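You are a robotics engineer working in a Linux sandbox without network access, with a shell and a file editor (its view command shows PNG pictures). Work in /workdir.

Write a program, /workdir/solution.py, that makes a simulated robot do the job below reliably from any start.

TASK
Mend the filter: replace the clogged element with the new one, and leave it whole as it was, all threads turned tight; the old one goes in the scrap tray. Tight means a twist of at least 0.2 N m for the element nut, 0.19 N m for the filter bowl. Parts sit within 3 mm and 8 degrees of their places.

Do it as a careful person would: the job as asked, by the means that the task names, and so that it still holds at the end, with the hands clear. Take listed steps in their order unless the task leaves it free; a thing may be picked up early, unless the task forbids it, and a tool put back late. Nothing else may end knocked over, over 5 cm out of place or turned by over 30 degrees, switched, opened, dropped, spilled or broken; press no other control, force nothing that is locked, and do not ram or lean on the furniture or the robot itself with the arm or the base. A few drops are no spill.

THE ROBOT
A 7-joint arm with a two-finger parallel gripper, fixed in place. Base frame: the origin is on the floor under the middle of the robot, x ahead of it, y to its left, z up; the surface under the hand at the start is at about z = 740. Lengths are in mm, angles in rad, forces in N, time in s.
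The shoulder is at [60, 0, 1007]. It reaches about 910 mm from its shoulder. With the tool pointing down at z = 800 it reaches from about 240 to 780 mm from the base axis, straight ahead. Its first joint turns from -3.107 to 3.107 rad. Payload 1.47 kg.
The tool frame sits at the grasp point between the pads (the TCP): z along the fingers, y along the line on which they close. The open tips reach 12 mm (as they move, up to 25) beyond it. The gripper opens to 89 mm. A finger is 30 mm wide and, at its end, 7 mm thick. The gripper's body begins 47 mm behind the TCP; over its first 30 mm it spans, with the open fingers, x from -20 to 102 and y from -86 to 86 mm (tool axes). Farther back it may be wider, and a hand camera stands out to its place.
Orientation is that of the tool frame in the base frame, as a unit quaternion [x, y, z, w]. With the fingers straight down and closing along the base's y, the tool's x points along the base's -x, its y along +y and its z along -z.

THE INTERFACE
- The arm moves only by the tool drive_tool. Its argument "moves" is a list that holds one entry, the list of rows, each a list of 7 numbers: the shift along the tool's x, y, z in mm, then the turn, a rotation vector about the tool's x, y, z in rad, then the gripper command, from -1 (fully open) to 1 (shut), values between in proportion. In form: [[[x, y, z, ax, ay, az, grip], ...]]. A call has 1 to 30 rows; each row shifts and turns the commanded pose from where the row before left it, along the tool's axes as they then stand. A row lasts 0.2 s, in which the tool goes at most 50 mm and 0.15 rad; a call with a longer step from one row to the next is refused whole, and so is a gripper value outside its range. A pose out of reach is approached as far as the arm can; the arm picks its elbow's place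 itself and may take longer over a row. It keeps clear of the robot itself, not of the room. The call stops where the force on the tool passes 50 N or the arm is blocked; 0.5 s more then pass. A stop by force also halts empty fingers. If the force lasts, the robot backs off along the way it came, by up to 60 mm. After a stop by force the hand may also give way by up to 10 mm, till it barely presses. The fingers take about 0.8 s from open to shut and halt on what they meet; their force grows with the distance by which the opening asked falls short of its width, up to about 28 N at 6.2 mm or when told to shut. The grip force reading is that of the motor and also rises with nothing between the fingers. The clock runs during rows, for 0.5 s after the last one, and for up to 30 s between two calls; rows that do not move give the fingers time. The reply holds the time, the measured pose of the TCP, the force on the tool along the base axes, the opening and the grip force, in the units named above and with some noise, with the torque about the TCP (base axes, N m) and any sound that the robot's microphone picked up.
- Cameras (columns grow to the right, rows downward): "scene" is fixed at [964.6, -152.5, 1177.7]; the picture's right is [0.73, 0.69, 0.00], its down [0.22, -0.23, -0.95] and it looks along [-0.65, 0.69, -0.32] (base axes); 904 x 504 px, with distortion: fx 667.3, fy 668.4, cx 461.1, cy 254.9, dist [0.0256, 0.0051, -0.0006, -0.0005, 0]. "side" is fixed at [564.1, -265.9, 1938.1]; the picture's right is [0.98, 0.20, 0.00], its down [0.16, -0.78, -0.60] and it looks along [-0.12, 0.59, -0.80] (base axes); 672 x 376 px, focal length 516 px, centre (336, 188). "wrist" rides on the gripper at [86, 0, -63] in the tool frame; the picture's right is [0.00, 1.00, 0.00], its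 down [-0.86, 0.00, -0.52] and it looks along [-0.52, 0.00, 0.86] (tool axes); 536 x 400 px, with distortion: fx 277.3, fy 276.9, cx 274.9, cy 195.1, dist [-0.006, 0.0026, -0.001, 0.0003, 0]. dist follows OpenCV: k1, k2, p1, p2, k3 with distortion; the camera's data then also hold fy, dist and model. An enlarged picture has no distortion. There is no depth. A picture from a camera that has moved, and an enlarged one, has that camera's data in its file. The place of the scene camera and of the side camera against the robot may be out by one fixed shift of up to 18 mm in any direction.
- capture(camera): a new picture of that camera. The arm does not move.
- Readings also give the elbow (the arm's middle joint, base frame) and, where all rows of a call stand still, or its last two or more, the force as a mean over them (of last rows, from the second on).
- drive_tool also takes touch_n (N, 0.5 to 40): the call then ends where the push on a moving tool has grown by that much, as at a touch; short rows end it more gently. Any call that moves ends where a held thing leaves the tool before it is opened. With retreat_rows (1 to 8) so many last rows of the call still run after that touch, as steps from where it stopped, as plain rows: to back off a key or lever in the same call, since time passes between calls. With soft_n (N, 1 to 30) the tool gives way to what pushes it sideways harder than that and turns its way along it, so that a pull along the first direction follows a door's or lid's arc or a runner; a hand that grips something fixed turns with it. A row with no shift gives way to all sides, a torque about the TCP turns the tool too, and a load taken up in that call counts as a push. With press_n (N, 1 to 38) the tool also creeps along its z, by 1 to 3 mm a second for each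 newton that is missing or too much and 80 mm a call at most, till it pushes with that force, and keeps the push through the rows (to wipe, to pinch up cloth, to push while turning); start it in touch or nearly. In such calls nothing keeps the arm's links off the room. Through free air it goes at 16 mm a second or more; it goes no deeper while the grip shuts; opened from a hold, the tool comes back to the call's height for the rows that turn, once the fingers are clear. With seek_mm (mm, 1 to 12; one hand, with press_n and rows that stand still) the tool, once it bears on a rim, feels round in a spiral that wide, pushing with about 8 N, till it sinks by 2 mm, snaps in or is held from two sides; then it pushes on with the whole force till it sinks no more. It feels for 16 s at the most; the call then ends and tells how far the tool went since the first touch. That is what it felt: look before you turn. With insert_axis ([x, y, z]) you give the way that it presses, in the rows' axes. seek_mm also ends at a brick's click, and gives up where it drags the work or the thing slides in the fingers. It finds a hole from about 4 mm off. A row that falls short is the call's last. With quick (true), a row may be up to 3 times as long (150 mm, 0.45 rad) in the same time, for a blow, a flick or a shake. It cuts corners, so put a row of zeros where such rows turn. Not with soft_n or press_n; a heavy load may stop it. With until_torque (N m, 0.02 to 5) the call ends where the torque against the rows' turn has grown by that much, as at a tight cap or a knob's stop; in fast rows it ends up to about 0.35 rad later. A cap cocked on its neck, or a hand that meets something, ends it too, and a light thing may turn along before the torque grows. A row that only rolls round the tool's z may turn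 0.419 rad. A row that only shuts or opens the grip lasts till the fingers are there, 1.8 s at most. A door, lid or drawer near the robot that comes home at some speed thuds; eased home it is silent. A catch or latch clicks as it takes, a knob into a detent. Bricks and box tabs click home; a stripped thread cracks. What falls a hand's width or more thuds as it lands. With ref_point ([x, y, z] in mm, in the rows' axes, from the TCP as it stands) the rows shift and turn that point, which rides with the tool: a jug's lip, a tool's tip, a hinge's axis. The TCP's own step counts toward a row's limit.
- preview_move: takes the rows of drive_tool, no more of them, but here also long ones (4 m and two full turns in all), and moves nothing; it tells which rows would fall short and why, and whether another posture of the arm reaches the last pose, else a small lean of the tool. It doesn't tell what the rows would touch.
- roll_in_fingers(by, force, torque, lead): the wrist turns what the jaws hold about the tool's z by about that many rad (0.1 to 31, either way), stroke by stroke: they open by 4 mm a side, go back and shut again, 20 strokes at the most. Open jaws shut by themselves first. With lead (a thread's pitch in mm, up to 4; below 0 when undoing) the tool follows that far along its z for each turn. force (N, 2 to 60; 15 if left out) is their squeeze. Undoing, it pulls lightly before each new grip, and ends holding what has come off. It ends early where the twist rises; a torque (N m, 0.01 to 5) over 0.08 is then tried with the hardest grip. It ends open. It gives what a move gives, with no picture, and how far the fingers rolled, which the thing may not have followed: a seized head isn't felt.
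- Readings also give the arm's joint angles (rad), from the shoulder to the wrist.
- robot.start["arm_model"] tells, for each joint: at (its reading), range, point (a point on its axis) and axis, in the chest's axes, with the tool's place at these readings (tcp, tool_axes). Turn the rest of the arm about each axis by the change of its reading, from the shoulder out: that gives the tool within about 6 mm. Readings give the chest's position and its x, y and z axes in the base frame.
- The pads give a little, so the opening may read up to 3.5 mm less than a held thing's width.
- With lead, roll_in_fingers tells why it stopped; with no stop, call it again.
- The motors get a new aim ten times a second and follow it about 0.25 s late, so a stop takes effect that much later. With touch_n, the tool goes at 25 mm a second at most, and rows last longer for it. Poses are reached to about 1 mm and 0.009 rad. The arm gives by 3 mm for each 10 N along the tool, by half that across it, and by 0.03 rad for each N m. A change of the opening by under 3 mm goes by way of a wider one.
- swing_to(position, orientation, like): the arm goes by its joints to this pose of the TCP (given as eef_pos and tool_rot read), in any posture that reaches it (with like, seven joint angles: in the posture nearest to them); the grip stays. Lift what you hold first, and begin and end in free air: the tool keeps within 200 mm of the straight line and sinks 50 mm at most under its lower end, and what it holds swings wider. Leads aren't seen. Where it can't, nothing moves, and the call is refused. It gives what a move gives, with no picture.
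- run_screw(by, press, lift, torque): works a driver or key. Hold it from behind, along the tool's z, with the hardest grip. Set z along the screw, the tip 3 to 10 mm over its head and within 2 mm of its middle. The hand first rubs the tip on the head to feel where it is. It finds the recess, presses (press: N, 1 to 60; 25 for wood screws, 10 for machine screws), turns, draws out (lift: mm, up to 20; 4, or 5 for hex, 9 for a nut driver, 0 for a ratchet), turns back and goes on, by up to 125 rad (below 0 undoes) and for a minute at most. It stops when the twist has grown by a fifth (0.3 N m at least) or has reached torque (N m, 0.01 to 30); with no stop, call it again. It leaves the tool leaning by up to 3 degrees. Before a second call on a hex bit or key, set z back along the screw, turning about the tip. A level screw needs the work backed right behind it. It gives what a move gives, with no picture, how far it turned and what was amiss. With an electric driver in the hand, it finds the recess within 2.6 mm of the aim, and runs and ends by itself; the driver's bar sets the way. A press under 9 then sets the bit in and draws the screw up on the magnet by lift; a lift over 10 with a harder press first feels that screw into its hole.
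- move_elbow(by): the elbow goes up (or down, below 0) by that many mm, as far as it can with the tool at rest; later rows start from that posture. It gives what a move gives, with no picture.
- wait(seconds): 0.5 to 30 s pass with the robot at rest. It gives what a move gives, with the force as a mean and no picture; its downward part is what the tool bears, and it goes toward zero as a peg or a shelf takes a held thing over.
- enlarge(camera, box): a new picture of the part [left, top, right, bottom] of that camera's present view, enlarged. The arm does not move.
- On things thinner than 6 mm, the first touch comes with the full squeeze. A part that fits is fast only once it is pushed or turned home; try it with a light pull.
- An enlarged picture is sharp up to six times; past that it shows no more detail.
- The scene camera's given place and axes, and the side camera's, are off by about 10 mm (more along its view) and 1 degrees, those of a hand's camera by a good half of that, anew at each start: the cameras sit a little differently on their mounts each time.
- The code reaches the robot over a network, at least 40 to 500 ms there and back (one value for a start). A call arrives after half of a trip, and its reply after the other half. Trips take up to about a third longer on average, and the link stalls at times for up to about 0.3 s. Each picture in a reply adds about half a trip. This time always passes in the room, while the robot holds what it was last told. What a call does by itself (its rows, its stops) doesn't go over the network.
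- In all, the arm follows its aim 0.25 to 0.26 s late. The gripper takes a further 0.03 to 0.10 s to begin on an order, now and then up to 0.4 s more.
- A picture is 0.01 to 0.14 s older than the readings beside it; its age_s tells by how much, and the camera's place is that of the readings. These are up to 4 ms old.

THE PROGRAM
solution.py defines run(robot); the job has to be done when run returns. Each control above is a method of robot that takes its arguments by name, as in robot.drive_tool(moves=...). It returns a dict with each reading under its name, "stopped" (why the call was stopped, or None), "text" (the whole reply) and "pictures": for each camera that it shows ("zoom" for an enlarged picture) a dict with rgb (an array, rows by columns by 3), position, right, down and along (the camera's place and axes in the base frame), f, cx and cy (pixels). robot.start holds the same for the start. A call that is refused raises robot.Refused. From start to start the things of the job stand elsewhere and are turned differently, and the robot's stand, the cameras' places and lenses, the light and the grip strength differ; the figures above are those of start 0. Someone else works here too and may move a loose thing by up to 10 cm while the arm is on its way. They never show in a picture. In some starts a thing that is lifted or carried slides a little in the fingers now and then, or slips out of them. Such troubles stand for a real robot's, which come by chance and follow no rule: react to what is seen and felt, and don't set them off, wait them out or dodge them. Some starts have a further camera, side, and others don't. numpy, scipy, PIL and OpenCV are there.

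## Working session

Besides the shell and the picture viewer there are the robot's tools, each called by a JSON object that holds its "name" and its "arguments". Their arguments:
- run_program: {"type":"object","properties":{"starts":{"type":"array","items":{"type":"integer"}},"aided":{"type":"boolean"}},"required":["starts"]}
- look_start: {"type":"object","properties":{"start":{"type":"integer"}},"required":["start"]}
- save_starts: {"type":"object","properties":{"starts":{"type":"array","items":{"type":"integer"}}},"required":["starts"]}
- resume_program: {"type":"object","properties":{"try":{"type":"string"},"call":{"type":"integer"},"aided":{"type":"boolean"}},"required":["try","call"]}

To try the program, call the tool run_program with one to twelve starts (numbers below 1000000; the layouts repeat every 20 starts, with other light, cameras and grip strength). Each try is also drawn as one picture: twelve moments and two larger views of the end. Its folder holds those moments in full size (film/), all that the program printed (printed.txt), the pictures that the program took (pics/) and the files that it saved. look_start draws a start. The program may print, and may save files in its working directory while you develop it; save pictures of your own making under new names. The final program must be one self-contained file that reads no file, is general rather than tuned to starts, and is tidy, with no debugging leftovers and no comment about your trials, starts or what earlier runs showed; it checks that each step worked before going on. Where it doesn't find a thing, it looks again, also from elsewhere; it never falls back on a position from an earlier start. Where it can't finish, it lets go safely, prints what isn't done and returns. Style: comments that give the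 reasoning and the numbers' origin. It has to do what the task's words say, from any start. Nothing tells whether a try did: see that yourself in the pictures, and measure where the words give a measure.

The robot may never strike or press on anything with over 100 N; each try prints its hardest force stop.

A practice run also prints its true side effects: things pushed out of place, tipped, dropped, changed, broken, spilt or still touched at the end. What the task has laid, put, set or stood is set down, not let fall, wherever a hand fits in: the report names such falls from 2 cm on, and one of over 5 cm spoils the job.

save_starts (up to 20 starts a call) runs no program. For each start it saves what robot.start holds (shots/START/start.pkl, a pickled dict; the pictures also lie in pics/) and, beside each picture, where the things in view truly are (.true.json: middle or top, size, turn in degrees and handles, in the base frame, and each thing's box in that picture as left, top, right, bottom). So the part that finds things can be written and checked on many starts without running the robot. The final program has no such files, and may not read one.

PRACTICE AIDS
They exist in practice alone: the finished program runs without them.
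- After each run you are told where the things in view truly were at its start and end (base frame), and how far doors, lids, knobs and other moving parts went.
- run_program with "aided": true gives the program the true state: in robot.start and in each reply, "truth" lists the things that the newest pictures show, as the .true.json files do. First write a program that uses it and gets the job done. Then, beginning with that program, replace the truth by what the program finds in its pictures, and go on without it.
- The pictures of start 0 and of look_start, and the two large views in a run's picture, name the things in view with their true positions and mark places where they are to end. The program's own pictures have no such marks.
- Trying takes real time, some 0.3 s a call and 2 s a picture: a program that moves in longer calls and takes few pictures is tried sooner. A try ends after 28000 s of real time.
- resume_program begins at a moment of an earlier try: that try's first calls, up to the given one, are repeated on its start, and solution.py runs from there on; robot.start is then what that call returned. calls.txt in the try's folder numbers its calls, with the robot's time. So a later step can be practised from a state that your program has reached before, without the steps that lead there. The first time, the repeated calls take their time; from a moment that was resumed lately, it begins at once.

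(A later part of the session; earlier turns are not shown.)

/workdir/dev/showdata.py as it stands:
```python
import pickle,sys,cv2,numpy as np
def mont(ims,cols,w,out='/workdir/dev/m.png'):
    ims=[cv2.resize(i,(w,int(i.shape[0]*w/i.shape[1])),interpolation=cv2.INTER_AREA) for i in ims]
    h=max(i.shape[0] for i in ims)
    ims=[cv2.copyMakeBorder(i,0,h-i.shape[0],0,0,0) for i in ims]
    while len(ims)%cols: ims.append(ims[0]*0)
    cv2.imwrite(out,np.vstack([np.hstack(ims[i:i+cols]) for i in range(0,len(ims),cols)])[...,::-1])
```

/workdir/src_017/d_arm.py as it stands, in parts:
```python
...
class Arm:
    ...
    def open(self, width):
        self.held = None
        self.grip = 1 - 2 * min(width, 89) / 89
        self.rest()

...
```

```bash
cd /workdir; f(){ awk '/attempt\(discard/{p=1} p' runs/018_start$1/log.txt | cut -c1-230 | head -$2; }; echo 30; f 30 75; echo; echo 32; f 32 60
```

```text
30
 580.1  attempt(discard, clogged element)
 580.1    take_off(clogged element)
 580.1      find(filter)
 585.1        agreement 0.74 #21
 585.1      find -> filter pose [491.82 519.21 740.1    0.01] err [0.82 0.21] true z 787.0 tilt 0
 593.0        settle([491.82 519.21 864.1 ], 2.40) -> True p [492.  518.9 863.9] aimz 864.1 M 0.01 turn 2.40 tilt [ 0.13 -2.  ] op 14.5 F [0.1, -0.5, -0.7]
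 598.5        slide(843.30) -> True p [492.4 519.5 847. ] aimz 847.0 M -0.04 turn 2.40 tilt [ 0.13 -2.  ] op 14.5 F [-0.17, -0.1, 0.29]
 600.5        slide(864.10) -> False p [491.2 518.7 864. ] aimz 864.1 M -0.04 turn 2.40 tilt [0. 0.] op 14.5 F [0.4, 0.0, 0.6]
 600.5      feel(clogged element) -> 43.90 
 605.0      settle([491.82 519.21 857.  ], 2.40) -> True p [491.7 519.1 856.6] aimz 857.0 M -0.01 turn 2.40 tilt [ 0.13 -2.  ] op 51.2 F [0.2, -0.2, 0.7]
 607.8      slide(820.00) -> False p [491.  518.3 820.4] aimz 820.0 M 0.0 turn 2.40 tilt [ 0.13 -2.  ] op 51.2 F [-0.3, 0.4, -0.4]
 612.4      shut(29.50) -> True p [491.  518.2 820.7] aimz 820.0 M 0.04 turn 2.40 tilt [ 0.13 -2.  ] op 29.8 F [0.07, -0.06, 0.09]
 612.4      draw_off(clogged element)
 616.2        slide(880.10) -> False p [491.2 518.2 880.5] aimz 880.1 M -0.01 turn 2.40 tilt [ 0.13 -2.  ] op 29.8 F [-0.3, -0.5, -0.8]
 616.2      draw_off -> True 
 616.2    take_off -> True 
 616.2    find(scrap tray)
 620.4      matches(view, scrap tray) -> [[scrap tray,[343.   685.   740.1    2.36]]] 
 620.4    find -> scrap tray pose [343.   685.   740.1    2.36] err [-3.  1.] true z 755.0 tilt 0
 620.4    roomiest([[[343.   685.   740.1    2.36],-2.40,29.50],[[343.   685.   740.1    2.36],-2.20,29.50],[[343.   685.   740.1    2.36],-2.00,29.50],[[343.   685.   740.1    2.36],-1.80,29.50]], scrap tray, 0) -> [[343.   685. 
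 620.4    set_down([343.   685.   740.1    2.36], 2.40, 4)
 631.7      slide(790.10) -> True p [328.2 650.9 795. ] aimz 795.0 M 0.0 turn 2.40 tilt [-0.43  1.95] op 29.8 F [-0.41, -0.14, 0.55]
 631.7    set_down -> False 
 631.7    find(scrap tray)
 635.5      matches(view, scrap tray) -> [[scrap tray,[343.   685.   740.1    2.36]]] 
 635.5    find -> scrap tray pose [343.   685.   740.1    2.36] err [-3.  1.] true z 755.0 tilt 0
 635.5    roomiest([[[343.   685.   740.1    2.36],-2.40,29.50],[[343.   685.   740.1    2.36],-2.20,29.50],[[343.   685.   740.1    2.36],-2.00,29.50],[[343.   685.   740.1    2.36],-1.80,29.50]], scrap tray, 0) -> [[343.   685. 
 635.5    set_down([343.   685.   740.1    2.36], 2.40, 4)
 646.8      slide(790.10) -> True p [328.5 651.8 794.9] aimz 794.9 M 0.02 turn 2.40 tilt [-0.43  1.95] op 29.8 F [-0.12, 0.2, 0.45]
 646.8    set_down -> False 
 646.8    find(scrap tray)
 650.6      matches(view, scrap tray) -> [[scrap tray,[343.   685.   740.1    2.36]]] 
 650.6    find -> scrap tray pose [343.   685.   740.1    2.36] err [-3.  1.] true z 755.0 tilt 0
 650.6    roomiest([[[343.   685.   740.1    2.36],-2.40,29.50],[[343.   685.   740.1    2.36],-2.20,29.50],[[343.   685.   740.1    2.36],-2.00,29.50],[[343.   685.   740.1    2.36],-1.80,29.50]], scrap tray, 0) -> [[343.   685. 
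 650.6    set_down([343.   685.   740.1    2.36], 2.40, 4)
 661.9      slide(790.10) -> True p [327.9 651.7 795.2] aimz 795.2 M 0.06 turn 2.40 tilt [-0.43  1.95] op 29.8 F [0.32, 0.29, 0.15]
 661.9    set_down -> False 
 661.9    find(scrap tray)
 665.8      matches(view, scrap tray) -> [[scrap tray,[343.   685.   740.1    2.36]]] 
 665.8    find -> scrap tray pose [343.   685.   740.1    2.36] err [-3.  1.] true z 755.0 tilt 0
 665.8    roomiest([[[343.   685.   740.1    2.36],-2.40,29.50],[[343.   685.   740.1    2.36],-2.20,29.50],[[343.   685.   740.1    2.36],-2.00,29.50],[[343.   685.   740.1    2.36],-1.80,29.50]], scrap tray, 0) -> [[343.   685. 
 665.8    set_down([343.   685.   740.1    2.36], 2.40, 4)
 677.0      slide(790.10) -> True p [327.5 651.6 795. ] aimz 795.0 M 0.02 turn 2.40 tilt [-0.43  1.95] op 29.8 F [0.54, 0.07, 0.56]
 677.0    set_down -> False 
 677.0    find(scrap tray)
 680.8      matches(view, scrap tray) -> [[scrap tray,[349.   685.   740.1    2.36]]] 
 680.8    find -> scrap tray pose [349.   685.   740.1    2.36] err [3. 1.] true z 755.0 tilt 0
 680.8    roomiest([[[349.   685.   740.1    2.36],-2.40,29.50],[[349.   685.   740.1    2.36],-2.20,29.50],[[349.   685.   740.1    2.36],-2.00,29.50],[[349.   685.   740.1    2.36],-1.80,29.50]], scrap tray, 0) -> [[349.   685. 
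 680.8    set_down([349.   685.   740.1    2.36], 2.40, 4)
 691.7      slide(790.10) -> True p [332.7 649.9 795.1] aimz 795.1 M -0.02 turn 2.40 tilt [-0.42  1.96] op 29.8 F [0.11, -0.26, 0.13]
 691.7    set_down -> False 
 691.7  attempt raised Failed('too many tries')
 691.7  withdraw()
 691.7    free_spot(clogged element) -> [225. 590.   0.] 
 691.7    roomiest([[[225. 590.   0.],-2.40,29.50],[[225. 590.   0.],-2.20,29.50],[[225. 590.   0.],-2.00,29.50],[[225. 590.   0.],-1.80,29.50]], clogged element, 0) -> [[225. 590.   0.],0.60,29.50] 
 691.7    set_down([225. 590.   0.], 0.60)
 704.1      slide(786.10) -> False p [224.2 591.1 784.7] aimz 786.1 M 0.0 turn 0.60 tilt [-1.16 -1.62] op 29.8 F [0.5, -0.1, -0.3]
 708.4      slide(768.10) -> True p [222.9 592.5 776.8] aimz 776.8 M 0.02 turn 0.60 tilt [-1.16 -1.62] op 29.8 F [0.16, 0.21, -0.02]
 713.0      slide(818.10) -> False p [223.7 591.5 818.7] aimz 818.1 M 0.0 turn 0.60 tilt [-1.16 -1.62] op 45.5 F [-0.3, 0.3, 0.1]
 713.0    set_down -> True 

32
 481.4  attempt(discard, clogged element)
 481.4    take_off(clogged element)
 481.4      find(filter)
 489.5        agreement 0.75 #21
 489.5      find -> filter pose [420.15 417.6  740.     1.74] err [-0.85 -0.4 ] true z 787.0 tilt 0
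 495.8        settle([420.15 417.6  864.  ], 2.40) -> True p [420.5 417.4 864.1] aimz 864.0 M 0.01 turn 2.40 tilt [3.76 4.23] op 14.6 F [0.2, -0.6, -1.5]
 500.4        slide(843.20) -> True p [420.4 417.7 847.2] aimz 847.2 M 0.02 turn 2.40 tilt [1.88 2.11] op 14.6 F [-0.12, -0.12, 0.35]
 502.1        slide(864.00) -> False p [420.6 418.2 864.2] aimz 864.0 M 0.01 turn 2.40 tilt [3.76 4.23] op 14.6 F [0.2, -0.8, -0.1]
 502.1      feel(clogged element) -> 44.20 
 505.5      settle([420.15 417.6  857.2 ], 2.40) -> True p [419.5 418.  857. ] aimz 857.2 M -0.01 turn 2.40 tilt [3.76 4.23] op 51.0 F [-0.2, -0.2, 0.5]
 507.9      slide(820.20) -> False p [420.7 416.8 820.4] aimz 820.2 M 0.0 turn 2.40 tilt [1.77 4.11] op 51.0 F [0.2, 0.0, 0.2]
 511.5      shut(29.50) -> True p [420.7 417.  820.4] aimz 820.2 M -0.02 turn 2.40 tilt [3.76 4.23] op 29.9 F [0.1, 0.41, -0.05]
 511.5      draw_off(clogged element)
 514.7        slide(880.00) -> False p [419.8 417.5 880.6] aimz 880.0 M 0.03 turn 2.40 tilt [3.76 4.23] op 29.9 F [-0.4, -0.9, -0.3]
 514.7      draw_off -> True 
 514.7    take_off -> True 
 514.7    find(scrap tray)
 518.4      matches(view, scrap tray) -> [[scrap tray,[271.   613.   740.     2.36]]] 
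 518.4    find -> scrap tray pose [271.   613.   740.     2.36] err [-4.  0.] true z 755.0 tilt 0
 518.4    roomiest([[[271.   613.   740.     2.36],-2.40,29.50],[[271.   613.   740.     2.36],-2.20,29.50],[[271.   613.   740.     2.36],-2.00,29.50],[[271.   613.   740.     2.36],-1.80,29.50]], scrap tray, 0) -> [[271.   613. 
 518.4    set_down([271.   613.   740.     2.36], 2.40, 4)
 527.3      slide(790.00) -> False p [270.6 612.8 789.9] aimz 790.0 M 0.0 turn 2.40 tilt [-0.49  1.94] op 29.9 F [-0.4, 0.5, -0.6]
 530.9      slide(772.00) -> True p [270.5 612.9 780.6] aimz 780.6 M 0.02 turn 2.40 tilt [1.45 2.43] op 29.9 F [0.24, -0.2, 0.19]
 534.8      slide(822.00) -> False p [270.2 613.  822.4] aimz 822.0 M 0.02 turn 2.40 tilt [1.45 2.43] op 46.1 F [0.6, -0.1, -0.2]
 534.8    set_down -> True 
 534.8      find(scrap tray)
 537.8        matches(view, scrap tray) -> [] 
 537.8        matches(view, scrap tray) -> [[scrap tray,[271.   595.   740.     2.36]],[scrap tray,[253.   619.   740.     2.36]]] 
 548.8        matches(view, scrap tray) -> [] 
 548.8        matches(view, scrap tray) -> [] 
 570.9        matches(view, scrap tray) -> [] 
 582.3        matches(view, scrap tray) -> [] 
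 587.5        matches(view, scrap tray) -> [] 
 593.1        matches(view, scrap tray) -> [] 
 602.2        matches(view, scrap tray) -> [] 
 607.4        matches(view, scrap tray) -> [] 
 617.0        matches(view, scrap tray) -> [] 
 625.0        matches(view, scrap tray) -> [] 
 632.2        matches(view, scrap tray) -> [] 
 642.3        matches(view, scrap tray) -> [] 
 649.3        matches(view, scrap tray) -> [] 
 649.3      find raised Failed('the scrap tray was not found')
 649.3    tray_is_filled raised Failed('the scrap tray was not found')
 649.3  attempt raised Failed('the scrap tray was not found')
 649.3  withdraw()
```

View /workdir/runs/018_start30/film.png

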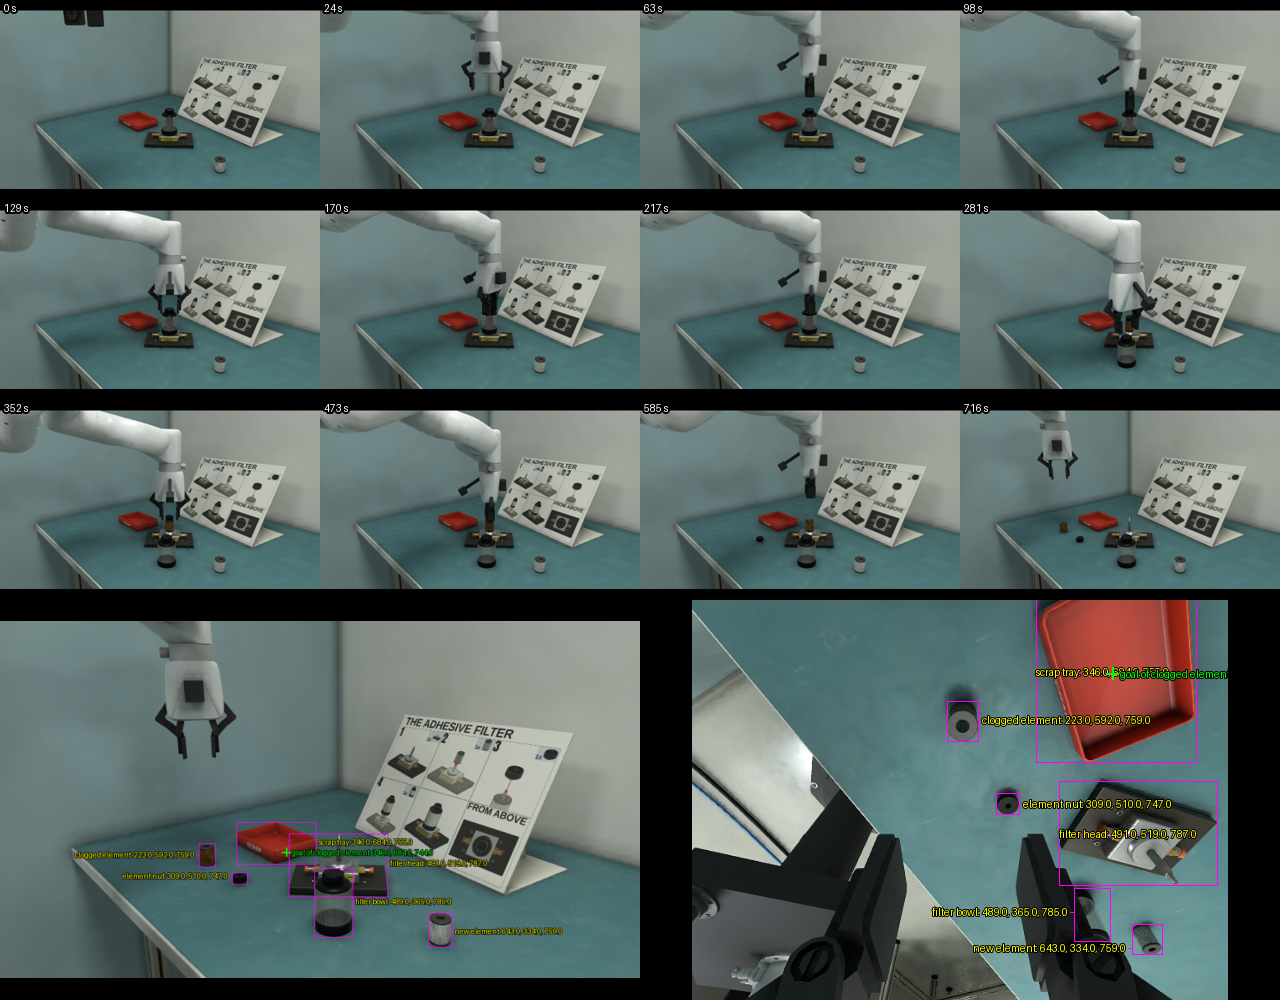

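```bash
cd /workdir; echo 31; awk '/attempt\(fit_on/{p=1} p' runs/018_start31/log.txt | cut -c1-200 | head -34; echo; echo 33; grep -n -B12 -A50 "SLIP at" runs/018_start33/log.txt | cut -c1-250; ls runs/018_start32/pics | tail -50 | grep png | tr '\n' ' '
```

```text
31
 586.9  attempt(fit_on, new element)
 586.9    pick_up(new element)
 586.9      find(new element)
 593.1        agreement 0.65 #31
 593.1      find -> new element pose [597.41 249.84 739.9   -0.15] err [ 0.41 -1.16] true z 759.0 tilt 0
 593.1      roomiest([[[597.41 249.84 739.9   -0.15],-2.40,29.50],[[597.41 249.84 739.9   -0.15],-2.20,29.50],[[597.41 249.84 739.9   -0.15],-2.00,29.50],[[597.41 249.84 739.9   -0.15],-1.80,29.50]], 
 593.1      grasp(new element, [597.41 249.84 739.9   -0.15], -1.20)
 608.5        settle([597.41 249.84 812.9 ], -1.20) -> True p [597.5 250.  813.4] aimz 812.9 M 0.01 turn -1.20 tilt [1.5  3.71] op 51.9 F [0.4, 1.5, 0.7]
 611.1        slide(775.90) -> False p [597.4 249.9 776.2] aimz 775.9 M 0.01 turn -1.20 tilt [-1.1  2.6] op 51.9 F [0.6, 0.0, 0.9]
 611.1          agreement 0.06 #32
 611.1        between_fingers(new element) -> False 
 611.1      grasp -> False 
 611.1      find(new element)
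 617.3        agreement 0.65 #33
 617.3      find -> new element pose [597.54 249.89 739.9   -0.05] err [ 0.54 -1.11] true z 759.0 tilt 0
 617.3      roomiest([[[597.54 249.89 739.9   -0.05],-2.40,29.50],[[597.54 249.89 739.9   -0.05],-2.20,29.50],[[597.54 249.89 739.9   -0.05],-2.00,29.50],[[597.54 249.89 739.9   -0.05],-1.80,29.50]], 
 617.3      grasp(new element, [597.54 249.89 739.9   -0.05], -1.80)
 634.5        settle([597.54 249.89 812.9 ], -1.80) -> True p [597.1 249.4 812.7] aimz 812.9 M 0.01 turn -1.80 tilt [ 0. -0.] op 51.9 F [0.4, -1.0, 0.0]
 637.1        slide(775.90) -> False p [597.1 249.9 776.3] aimz 775.9 M 0.04 turn -1.80 tilt [ 0. -0.] op 51.9 F [-0.2, -0.4, 0.4]
 637.1          agreement 0.06 #34
 637.1        between_fingers(new element) -> False 
 637.1      grasp -> False 
 637.1      find(new element)
 643.7        agreement 0.65 #35
 643.7      find -> new element pose [597.5  249.96 739.9   -0.12] err [ 0.5  -1.04] true z 759.0 tilt 0
 643.7      roomiest([[[597.5  249.96 739.9   -0.12],-2.40,29.50],[[597.5  249.96 739.9   -0.12],-2.20,29.50],[[597.5  249.96 739.9   -0.12],-2.00,29.50],[[597.5  249.96 739.9   -0.12],-1.80,29.50]], 
 643.7      grasp(new element, [597.5  249.96 739.9   -0.12], -2.20)
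 661.1        settle([597.5  249.96 812.9 ], -2.20) -> True p [597.5 249.5 812.7] aimz 812.9 M -0.01 turn -2.20 tilt [0.28 2.81] op 51.9 F [-0.6, -0.2, -1.0]
 663.7        slide(775.90) -> False p [597.6 249.3 776.3] aimz 775.9 M 0.02 turn -2.20 tilt [0.28 2.81] op 51.9 F [-0.4, -0.5, -0.1]
 663.7          agreement 0.06 #36
 663.7        between_fingers(new element) -> False 
 663.7      grasp -> False 
 663.7      find(new element)
 670.3        agreement 0.66 #37

33
142- 472.4      stroke(element nut, 2.40, 0.15) -> False p [426.  290.5 854.9] aimz 854.7 M -0.01 turn 0.00 tilt [-1.97  5.67] op 25.6 F [-0.7, 2.4, -0.3]
143- 476.9        shut(26) -> True p [425.3 289.4 855.2] aimz 854.7 M -0.05 turn -2.40 tilt [-3.05 -2.59] op 26.6 F [-0.8, -0.05, 0.37]
144- 485.5      stroke(element nut, -4.80, 0.15) -> False p [424.8 289.6 855.6] aimz 855.5 M 0.0 turn 2.40 tilt [-5.93  2.2 ] op 26.6 F [-0.7, 2.1, 1.5]
145- 487.5        slide(860.10) -> False p [425.2 290.  859.6] aimz 860.1 M -0.01 turn 2.40 tilt [-2.    0.07] op 26.6 F [0.3, -0.2, 0.0]
146- 487.5      comes_away() -> True p [425.2 290.  859.6] aimz 860.1 M -0.01 turn 2.40 tilt [-2.    0.07] op 26.6 F [0.3, -0.2, 0.0]
147- 487.5      draw_off(element nut)
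148- 488.9        slide(871.00) -> False p [425.5 289.2 871.7] aimz 871.0 M -0.01 turn 2.40 tilt [-2.    0.07] op 26.6 F [1.2, 0.5, 0.8]
149- 488.9      draw_off -> True 
150- 488.9    take_off -> True 
151- 488.9    free_spot(element nut) -> [540. 145.   0.] 
152- 488.9    roomiest([[[540. 145.   0.],-2.40,26],[[540. 145.   0.],-2.20,26],[[540. 145.   0.],-2.00,26],[[540. 145.   0.],-1.80,26]], element nut, 0) -> [[540. 145.   0.],-0.60,26] 
153- 488.9    set_down([540. 145.   0.], -0.60)
154: 494.8      SLIP at [515.0, 186.5, 900.0]
155- 494.8      !! drive_tool stopped in row 20: the held thing left the tool; the commanded pose is now the measured one ['heard: thud']
156- 495.8      SLIPPED [514.4 187.5 900.2]
157- 495.8      AFTER SLIP {'filter head': ([425.0, 290.0, 787.0], 0), 'new element': ([511.0, 458.0, 759.0], 0), 'element nut': ([518.0, 234.0, 747.0], 180), 'filter bowl': ([571.0, 350.0, 785.0], 0), 'clogged element': ([425.0, 290.0, 803.0], 0), '
158- 495.8    set_down raised Slipped()
159- 495.8    pick_up(element nut)
160- 495.8      find(element nut)
161- 499.1        agreement 0.00 #21
162- 500.3        matches(view, element nut) -> [[element nut,[516.4 235.6 740.    0. ]],[element nut/L,[516.4  233.2  740.     2.62]],[element nut/L,[643.6  156.4  740.     1.31]],[element nut/L,[674.8  101.2  740.     1.05]]] 
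163- 500.3        agreement 0.61 #22
164- 500.3      find -> element nut pose [516.35 233.28 740.    -0.03] err [-1.65 -0.72] true z 747.0 tilt 180
165- 515.3        settle([516.35 233.28 790.  ], 2.40) -> True p [516.1 232.9 790. ] aimz 790.0 M 0.04 turn 2.40 tilt [-1.44  4.23] op 20.0 F [-1.4, 0.1, 0.6]
166- 519.0        slide(772.00) -> True p [515.7 233.1 779.3] aimz 779.3 M 0.01 turn 2.40 tilt [-1.44  4.23] op 20.0 F [0.13, -0.39, 0.34]
167- 519.0      nut_as_it_rests() -> element nut 
168- 519.0      roomiest([[[516.35 233.28 740.    -0.03],-2.40,26],[[516.35 233.28 740.    -0.03],-2.20,26],[[516.35 233.28 740.    -0.03],-2.00,26],[[516.35 233.28 740.    -0.03],-1.80,26]], element nut, 0) -> [[516.35 233.28 740.    -0.03],-1.00,26
169- 519.0      grasp(element nut, [516.35 233.28 740.    -0.03], -1.00)
170- 532.8        settle([516.35 233.28 790.  ], -1.00) -> True p [515.8 233.5 789.8] aimz 790.0 M -0.02 turn -1.00 tilt [-1.04 -3.86] op 48.1 F [0.8, -0.6, 0.2]
171- 534.6        slide(767.00) -> False p [517.4 233.6 766.9] aimz 767.0 M 0.0 turn -1.00 tilt [-0.52 -1.93] op 48.1 F [0.1, 0.0, -0.5]
172- 534.6          agreement 0.10 #23
173- 534.6        between_fingers(element nut) -> False 
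174- 534.6      grasp -> False 
175- 534.6      find(element nut)
176- 540.0        agreement 0.66 #24
177- 540.0      find -> element nut pose [515.91 234.07 740.    -0.05] err [-2.09  0.07] true z 747.0 tilt 180
178- 549.1        settle([515.91 234.07 790.  ], 2.40) -> True p [515.6 234.1 789.7] aimz 790.0 M 0.0 turn 2.40 tilt [ 1.98 -0.26] op 20.0 F [0.1, 0.6, 0.3]
179- 552.7        slide(772.00) -> True p [516.1 234.4 779.4] aimz 779.4 M 0.0 turn 2.40 tilt [ 1.98 -0.26] op 20.0 F [0.06, -0.18, 0.38]
180- 552.7      nut_as_it_rests() -> element nut 
181- 552.7      roomiest([[[515.91 234.07 740.    -0.05],-2.40,26],[[515.91 234.07 740.    -0.05],-2.20,26],[[515.91 234.07 740.    -0.05],-2.00,26],[[515.91 234.07 740.    -0.05],-1.80,26]], element nut, 1) -> [[515.91 234.07 740.    -0.05],-1.00,26
182- 552.7      grasp(element nut, [515.91 234.07 740.    -0.05], -1.00)
183- 566.6        settle([515.91 234.07 790.  ], -1.00) -> True p [516.2 234.1 790.4] aimz 790.0 M 0.0 turn -1.00 tilt [-0.89  4.38] op 47.7 F [0.3, -0.8, -0.7]
184- 568.4        slide(767.00) -> False p [515.8 234.  766.4] aimz 767.0 M 0.04 turn -1.00 tilt [-0.89  4.38] op 47.7 F [0.2, 1.2, 0.7]
185- 568.4          agreement 0.31 #25
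186- 568.4        between_fingers(element nut) -> False 
187- 568.4      grasp -> False 
188- 568.4      find(element nut)
189- 573.9        agreement 0.64 #26
190- 573.9      find -> element nut pose [516.28 234.12 740.    -0.07] err [-1.72  0.12] true z 747.0 tilt 180
191- 583.0        settle([516.28 234.12 790.  ], 2.40) -> True p [516.4 234.5 790.1] aimz 790.0 M 0.0 turn 2.40 tilt [ 1.72 -2.25] op 20.1 F [0.3, 1.0, 0.0]
192- 586.3        slide(772.00) -> True p [516.2 234.6 779.5] aimz 779.5 M 0.01 turn 2.40 tilt [ 1.72 -2.25] op 20.1 F [0.13, -0.29, 0.27]
193- 586.3      nut_as_it_rests() -> element nut 
194- 586.3      roomiest([[[516.28 234.12 740.    -0.07],-2.40,26],[[516.28 234.12 740.    -0.07],-2.20,26],[[516.28 234.12 740.    -0.07],-2.00,26],[[516.28 234.12 740.    -0.07],-1.80,26]], element nut, 2) -> [[516.28 234.12 740.    -0.07],-1.00,26
195- 586.3      grasp(element nut, [516.28 234.12 740.    -0.07], -1.00)
196- 600.2        settle([516.28 234.12 790.  ], -1.00) -> True p [516.  234.6 789.9] aimz 790.0 M -0.02 turn -1.00 tilt [-1.41  2.45] op 48.1 F [0.0, -0.3, 0.3]
197- 602.0        slide(767.00) -> False p [516.3 234.  766.8] aimz 767.0 M 0.04 turn -1.00 tilt [-1.41  2.45] op 48.1 F [1.1, -0.1, -0.3]
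198- 602.0          agreement 0.11 #27
199- 602.0        between_fingers(element nut) -> False 
200- 602.0      grasp -> False 
201- 602.0      find(element nut)
202- 607.5        agreement 0.62 #28
203- 607.5      find -> element nut pose [516.1  234.16 740.    -0.08] err [-1.9   0.16] true z 747.0 tilt 180
204- 616.5        settle([516.1  234.16 790.  ], 2.40) -> True p [516.4 233.8 790.1] aimz 790.0 M 0.04 turn 2.40 tilt [4.23 1.45] op 20.0 F [0.9, 0.5, 1.1]
034_zoom.png 036_scene.png 037_side.png 041_wrist.png 043_zoom.png 096_zoom.png 140_zoom.png 223_zoom.png 250_zoom.png 268_wrist.png 278_wrist.png 279_scene.png 281_wrist.png 282_side.png 285_wrist.png 287_wrist.png 289_wrist.png 291_wrist.png 294_wrist.png 296_wrist.png 298_wrist.png 300_wrist.png 302_wrist.png 305_wrist.png 307_wrist.png 
```

```bash
cd /workdir; echo 35; grep -n -B6 -A90 "SLIP at" runs/018_start35/log.txt | cut -c1-230;  echo 39; grep -n -B4 -A12 "SLIP at" runs/018_start39/log.txt | cut -c1-330
```

```text
35
304-1109.4          agreement 0.62 #32
305-1109.4        between_fingers(filter bowl) -> True 
306-1111.6        shut(34) -> True p [583.6  31.8 840.9] aimz 840.9 M -0.04 turn -0.80 tilt [ 1.86 -0.72] op 33.1 F [-0.23, -0.3, 0.11]
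307-1111.6      grasp -> True 
308-1111.6    lower_onto_filter(filter bowl)
309-1111.6      find(filter)
310:1118.4        SLIP at [472.8, 39.8, 954.2]
311-1118.4        !! drive_tool stopped in row 20: the held thing left the tool; the commanded pose is now the measured one []
312-1119.6        SLIPPED [473.3  39.9 954.1]
313-1119.6        AFTER SLIP {'filter head': ([436.0, 40.0, 787.0], 0), 'new element': ([436.0, 40.0, 803.0], 0), 'element nut': ([436.0, 40.0, 829.0], 0), 'filter bowl': ([649.0, 43.0, 768.0], 92), 'clogged element': ([523.0, 385
314-1119.6      find raised Slipped()
315-1119.6    lower_onto_filter raised Slipped()
316-1119.6    pick_up(filter bowl)
317-1119.6      find(filter bowl)
318-1122.3        agreement 0.02 #33
319-1124.2        matches(view, filter bowl) -> [[filter bowl/L,[646.88  47.12 739.9    3.14]],[filter bowl,[642.12  42.38 739.9    0.  ]],[filter bowl/L,[627.88 -68.38 739.9    0.79]]] 
320-1130.8        matches(view, filter bowl) -> [[filter bowl/L,[656.38  42.38 739.9    3.14]],[filter bowl,[637.38  47.12 739.9    0.  ]],[filter bowl/L,[776.62 -87.38 739.9    5.76]]] 
321-1130.8        agreement 0.04 #34
322-1130.8        stands_out(view, filter bowl, filter bowl/L, [652.5   43.49 739.9    3.14]) -> False 
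323-1137.0        matches(view, filter bowl) -> [[filter bowl,[632.62  37.12 739.9    0.  ]],[filter bowl/L,[742.88 -48.88 739.9    1.83]],[filter bowl/L,[776.62 -82.62 739.9    6.02]],[filter bowl/L,[ 757.12 -212.38  739.9     0.
324-1137.0        matches(view, filter bowl) -> [[filter bowl/L,[ 757.12 -106.88  739.9     3.4 ]],[filter bowl/L,[661.12 229.12 739.9    1.83]],[filter bowl/L,[656.38  32.38 739.9    0.  ]],[filter bowl/L,[666.38 267.62 739.9    
325-1150.5        matches(view, filter bowl) -> [] 
326-1150.5        matches(view, filter bowl) -> [[filter bowl/L,[637.38  42.38 739.9    3.14]],[filter bowl/L,[512.38 440.62 739.9    3.14]],[filter bowl/L,[651.62 262.88 739.9    1.83]],[filter bowl/L,[675.88 287.12 739.9    0.26
327-1165.0        matches(view, filter bowl) -> [[filter bowl/L,[656.38  47.12 739.9    3.14]],[filter bowl,[637.38  47.12 739.9    0.  ]],[filter bowl/L,[738.12 -39.38 739.9    1.83]]] 
328-1165.0        agreement 0.04 #35
329-1165.0        stands_out(view, filter bowl, filter bowl/L, [652.48  43.66 739.9    3.14]) -> False 
330-1171.1        matches(view, filter bowl) -> [] 
331-1179.5        matches(view, filter bowl) -> [[filter bowl/L,[646.88  42.38 739.9    3.14]],[filter bowl/L,[383.12 186.38 739.9    2.62]]] 
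332-1188.0        matches(view, filter bowl) -> [[filter bowl/L,[651.62  42.38 739.9    3.14]]] 
333-1188.0        stands_out(view, filter bowl, filter bowl/L, [650.74  43.51 739.9    3.17]) -> False 
334-1198.5        matches(view, filter bowl) -> [] 
335-1211.9        matches(view, filter bowl) -> [[filter bowl/L,[651.62  47.12 739.9    3.14]],[filter bowl,[637.38  47.12 739.9    0.  ]]] 
336-1218.6        matches(view, filter bowl) -> [[filter bowl/L,[656.38  42.38 739.9    3.14]],[filter bowl,[637.38  47.12 739.9    0.  ]]] 
337-1218.6        agreement 0.01 #36
338-1218.6        stands_out(view, filter bowl, filter bowl/L, [651.62  43.43 739.9    3.13]) -> False 
339-1226.0        matches(view, filter bowl) -> [[filter bowl/L,[512.38 431.12 739.9    3.14]],[filter bowl/L,[651.62  42.38 739.9    3.14]]] 
340-1232.8        matches(view, filter bowl) -> [[filter bowl/L,[517.12 440.62 739.9    3.14]],[filter bowl/L,[704.38 445.38 739.9    1.57]],[filter bowl/L,[742.88 310.88 739.9    0.26]]] 
341-1232.8        stands_out(view, filter bowl, filter bowl/L, [515.45 440.47 739.9    3.06]) -> True 
342-1232.8      find -> filter bowl/L pose [515.45 440.47 739.9    3.06] err [-133.55  397.47] true z 768.0 tilt 92
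343-1232.8      lay_out(filter bowl, filter bowl/L, 0)
344-1232.8        roomiest([[[515.45 440.47 739.9 ],2.30,57.00],[[515.45 440.47 739.9 ],-0.85,57.00],[[540.38 438.54 739.9 ],2.30,57.00],[[540.38 438.54 739.9 ],-0.85,57.00]], filter bowl, 0) -> [[500.5  441.63 739.9 ],2.30,57.00]
345-1232.8        grasp(filter bowl/L, [500.5  441.63 739.9 ], 2.30)
346-1246.4          settle([500.5  441.63 831.9 ], 2.30) -> True p [500.5 441.7 831.6] aimz 831.9 M 0.01 turn 2.30 tilt [0. 0.] op 78.8 F [-0.5, -0.3, -0.4]
347-1250.4          slide(780.90) -> True p [500.3 441.7 797.8] aimz 797.8 M 0.0 turn 2.30 tilt [0. 0.] op 78.7 F [0.22, 0.07, 0.02]
348-1250.4        grasp -> False 
349-1250.4      lay_out -> False 
350-1250.4      find(filter bowl)
351-1254.1        agreement 0.12 #37
352-1256.0        matches(view, filter bowl) -> [[filter bowl/L,[517.12 440.62 739.9    3.14]]] 
353-1256.0        stands_out(view, filter bowl, filter bowl/L, [515.85 441.16 739.9    3.06]) -> True 
354-1256.0      find -> filter bowl/L pose [515.85 441.16 739.9    3.06] err [-133.15  398.16] true z 768.0 tilt 92
355-1256.0      lay_out(filter bowl, filter bowl/L, 1)
356-1256.0        roomiest([[[515.85 441.16 739.9 ],2.29,57.00],[[515.85 441.16 739.9 ],-0.85,57.00],[[540.76 439.09 739.9 ],2.29,57.00],[[540.76 439.09 739.9 ],-0.85,57.00]], filter bowl, 1) -> [[540.76 439.09 739.9 ],2.29,57.00]
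357-1256.0        grasp(filter bowl/L, [540.76 439.09 739.9 ], 2.29)
358-1268.6          settle([540.76 439.09 831.9 ], 2.29) -> True p [541.  439.2 832.2] aimz 831.9 M 0.04 turn 2.29 tilt [-0.11 -2.  ] op 78.7 F [0.5, 0.0, -0.9]
359-1272.5          slide(780.90) -> True p [540.4 439.2 797.8] aimz 797.8 M -0.01 turn 2.29 tilt [-0.11 -2.  ] op 79.4 F [-0.14, -0.04, 1.11]
360-1272.5        grasp -> False 
361-1272.5      lay_out -> False 
362-1272.5      find(filter bowl)
363-1276.1        agreement 0.08 #38
364-1277.9        matches(view, filter bowl) -> [[filter bowl/L,[517.12 440.62 739.9    3.14]]] 
365-1277.9        stands_out(view, filter bowl, filter bowl/L, [515.87 441.03 739.9    3.07]) -> True 
366-1277.9      find -> filter bowl/L pose [515.87 441.03 739.9    3.07] err [-133.13  398.03] true z 768.0 tilt 92
367-1277.9      lay_out(filter bowl, filter bowl/L, 2)
368-1277.9        roomiest([[[515.87 441.03 739.9 ],2.30,57.00],[[515.87 441.03 739.9 ],-0.84,57.00],[[540.8  439.15 739.9 ],2.30,57.00],[[540.8  439.15 739.9 ],-0.84,57.00]], filter bowl, 2) -> [[515.87 441.03 739.9 ],2.30,57.00]
369-1277.9        grasp(filter bowl/L, [515.87 441.03 739.9 ], 2.30)
370-1290.0          settle([515.87 441.03 831.9 ], 2.30) -> True p [516.3 441.1 832.5] aimz 831.9 M -0.02 turn 2.30 tilt [-2.    0.07] op 78.6 F [0.2, -0.8, 0.4]
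371-1294.0          slide(780.90) -> True p [516.3 441.3 797.8] aimz 797.8 M 0.0 turn 2.30 tilt [-2.07 -1.93] op 79.3 F [-0.15, -0.12, 0.56]
372-1294.0        grasp -> False 
373-1294.0      lay_out -> False 
374-1294.0      find(filter bowl)
375-1297.7        agreement 0.10 #39
376-1299.5        matches(view, filter bowl) -> [[filter bowl/L,[517.12 440.62 739.9    3.14]]] 
377-1299.5        stands_out(view, filter bowl, filter bowl/L, [515.52 442.07 739.9    3.1 ]) -> True 
378-1299.5      find -> filter bowl/L pose [515.52 442.07 739.9    3.1 ] err [-133.48  399.07] true z 768.0 tilt 92
379-1299.5      lay_out(filter bowl, filter bowl/L, 3)
380-1299.5        roomiest([[[515.52 442.07 739.9 ],2.33,57.00],[[515.52 442.07 739.9 ],-0.81,57.00],[[540.5 441.  739.9],2.33,57.00],[[540.5 441.  739.9],-0.81,57.00]], filter bowl, 3) -> [[515.52 442.07 739.9 ],-0.81,57.00] 
381-1299.5        grasp(filter bowl/L, [515.52 442.07 739.9 ], -0.81)
382-1316.4          settle([515.52 442.07 831.9 ], -0.81) -> True p [515.5 442.  832. ] aimz 831.9 M -0.02 turn -0.81 tilt [0.04 2.  ] op 78.5 F [-0.1, 0.2, 0.5]
383-1320.3          slide(780.90) -> True p [516.2 441.4 798. ] aimz 798.0 M -0.01 turn -0.81 tilt [2.04 1.96] op 79.2 F [-0.32, -0.21, 0.97]
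384-1320.3        grasp -> False 
385-1320.3      lay_out -> False 
386-1320.3      find(filter bowl)
387-1325.5        agreement 0.08 #40
388-1327.4        matches(view, filter bowl) -> [[filter bowl/L,[517.12 440.62 739.9    3.14]]] 
389-1327.4        stands_out(view, filter bowl, filter bowl/L, [515.89 441.8  739.9    3.09]) -> True 
390-1327.4      find -> filter bowl/L pose [515.89 441.8  739.9    3.09] err [-133.11  398.8 ] true z 768.0 tilt 92
391-1327.4      lay_out(filter bowl, filter bowl/L, 4)
392-1327.4        roomiest([[[515.89 441.8  739.9 ],2.32,57.00],[[515.89 441.8  739.9 ],-0.82,57.00],[[540.86 440.48 739.9 ],2.32,57.00],[[540.86 440.48 739.9 ],-0.82,57.00]], filter bowl, 4) -> [[540.86 440.48 739.9 ],-0.82,57.00
393-1327.4        grasp(filter bowl/L, [540.86 440.48 739.9 ], -0.82)
394-1344.3          settle([540.86 440.48 831.9 ], -0.82) -> True p [540.6 440.8 831.1] aimz 831.9 M 0.0 turn -0.82 tilt [0.08 2.  ] op 79.0 F [-0.8, 1.8, -0.8]
395-1348.4          slide(780.90) -> True p [541.2 440.4 797.9] aimz 797.9 M -0.01 turn -0.82 tilt [0.08 2.  ] op 79.1 F [0.54, 0.13, 0.55]
396-1348.4        grasp -> False 
397-1348.4      lay_out -> False 
398-1348.4      find(filter bowl)
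399-1356.7        agreement 0.14 #41
400-1358.5        matches(view, filter bowl) -> [[filter bowl/L,[517.12 440.62 739.9    3.14]]] 
39
99- 284.9      shut(34) -> True p [601.7 -72.7 880.6] aimz 880.8 M 0.01 turn 2.40 tilt [-1.81  0.85] op 32.9 F [0.36, 0.29, 0.17]
100- 286.9        slide(885.10) -> False p [602.3 -73.1 884.9] aimz 885.1 M -0.04 turn 2.40 tilt [-1.81  0.85] op 32.9 F [0.1, -0.3, -0.9]
101- 286.9      comes_away() -> True p [602.3 -73.1 884.9] aimz 885.1 M -0.04 turn 2.40 tilt [-1.81  0.85] op 32.9 F [0.1, -0.3, -0.9]
102- 286.9      draw_off(filter bowl)
103: 290.4          SLIP at [602.5, -73.5, 946.4]
104- 290.4          !! drive_tool stopped in row 13: the held thing left the tool; the commanded pose is now the measured one []
105- 291.4          SLIPPED [602.5 -73.5 946.3]
106- 291.4          AFTER SLIP {'filter head': ([602.0, -72.0, 787.0], 0), 'new element': ([456.0, -96.0, 759.0], 0), 'element nut': ([602.0, -72.0, 829.0], 0), 'filter bowl': ([602.0, -72.0, 825.0], 0), 'clogged element': ([602.0, -72.0, 803.0], 0), 'filter leaflet': ([881.0, -49.0, 873.0], 0), 'scrap tray': ([578.0, 239.0, 755
107- 291.4        slide raised Slipped()
108- 291.4      draw_off raised Slipped()
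109- 291.4    take_off raised Slipped()
110- 291.4    take_off(filter bowl)
111- 291.4      find(filter)
112- 292.7        agreement 0.57 #32
113- 292.7      find -> filter pose [602.49 -72.9  739.7    2.2 ] err [ 0.49 -0.9 ] true z 787.0 tilt 0
114- 296.9        settle([602.49 -72.9  908.7 ], 2.40) -> True p [602.7 -73.2 908.4] aimz 908.7 M 0.02 turn 2.40 tilt [-1.81  0.85] op 14.0 F [-0.2, 0.6, -0.3]
115- 301.5        slide(884.70) -> True p [603.2 -73.5 894.7] aimz 894.7 M 0.02 turn 2.40 tilt [-1.81  0.85] op 14.0 F [0.02, 0.0, -0.07]
```

```bash
cd /workdir; python - <<'EOF'
import sys,pickle,cv2,glob,numpy as np; sys.path.insert(0,'dev')
from showdata import mont
L=lambda r,i: cv2.imdecode(pickle.load(open(f'runs/018_start{r}/ov.pkl','rb'))[i],1)[...,::-1]
G=lambda im:(255*(im/255.)**0.6).astype(np.uint8)
ims=[G(L(33,22)),G(L(33,23)),G(L(33,25)),L(31,32),L(31,34),L(35,34),L(35,37)]
ims+=[cv2.imread('runs/018_start32/pics/%d_wrist.png'%n)[...,::-1] for n in (268,278)]
mont(ims,3,536)
EOF
```

```text
(no output)
```

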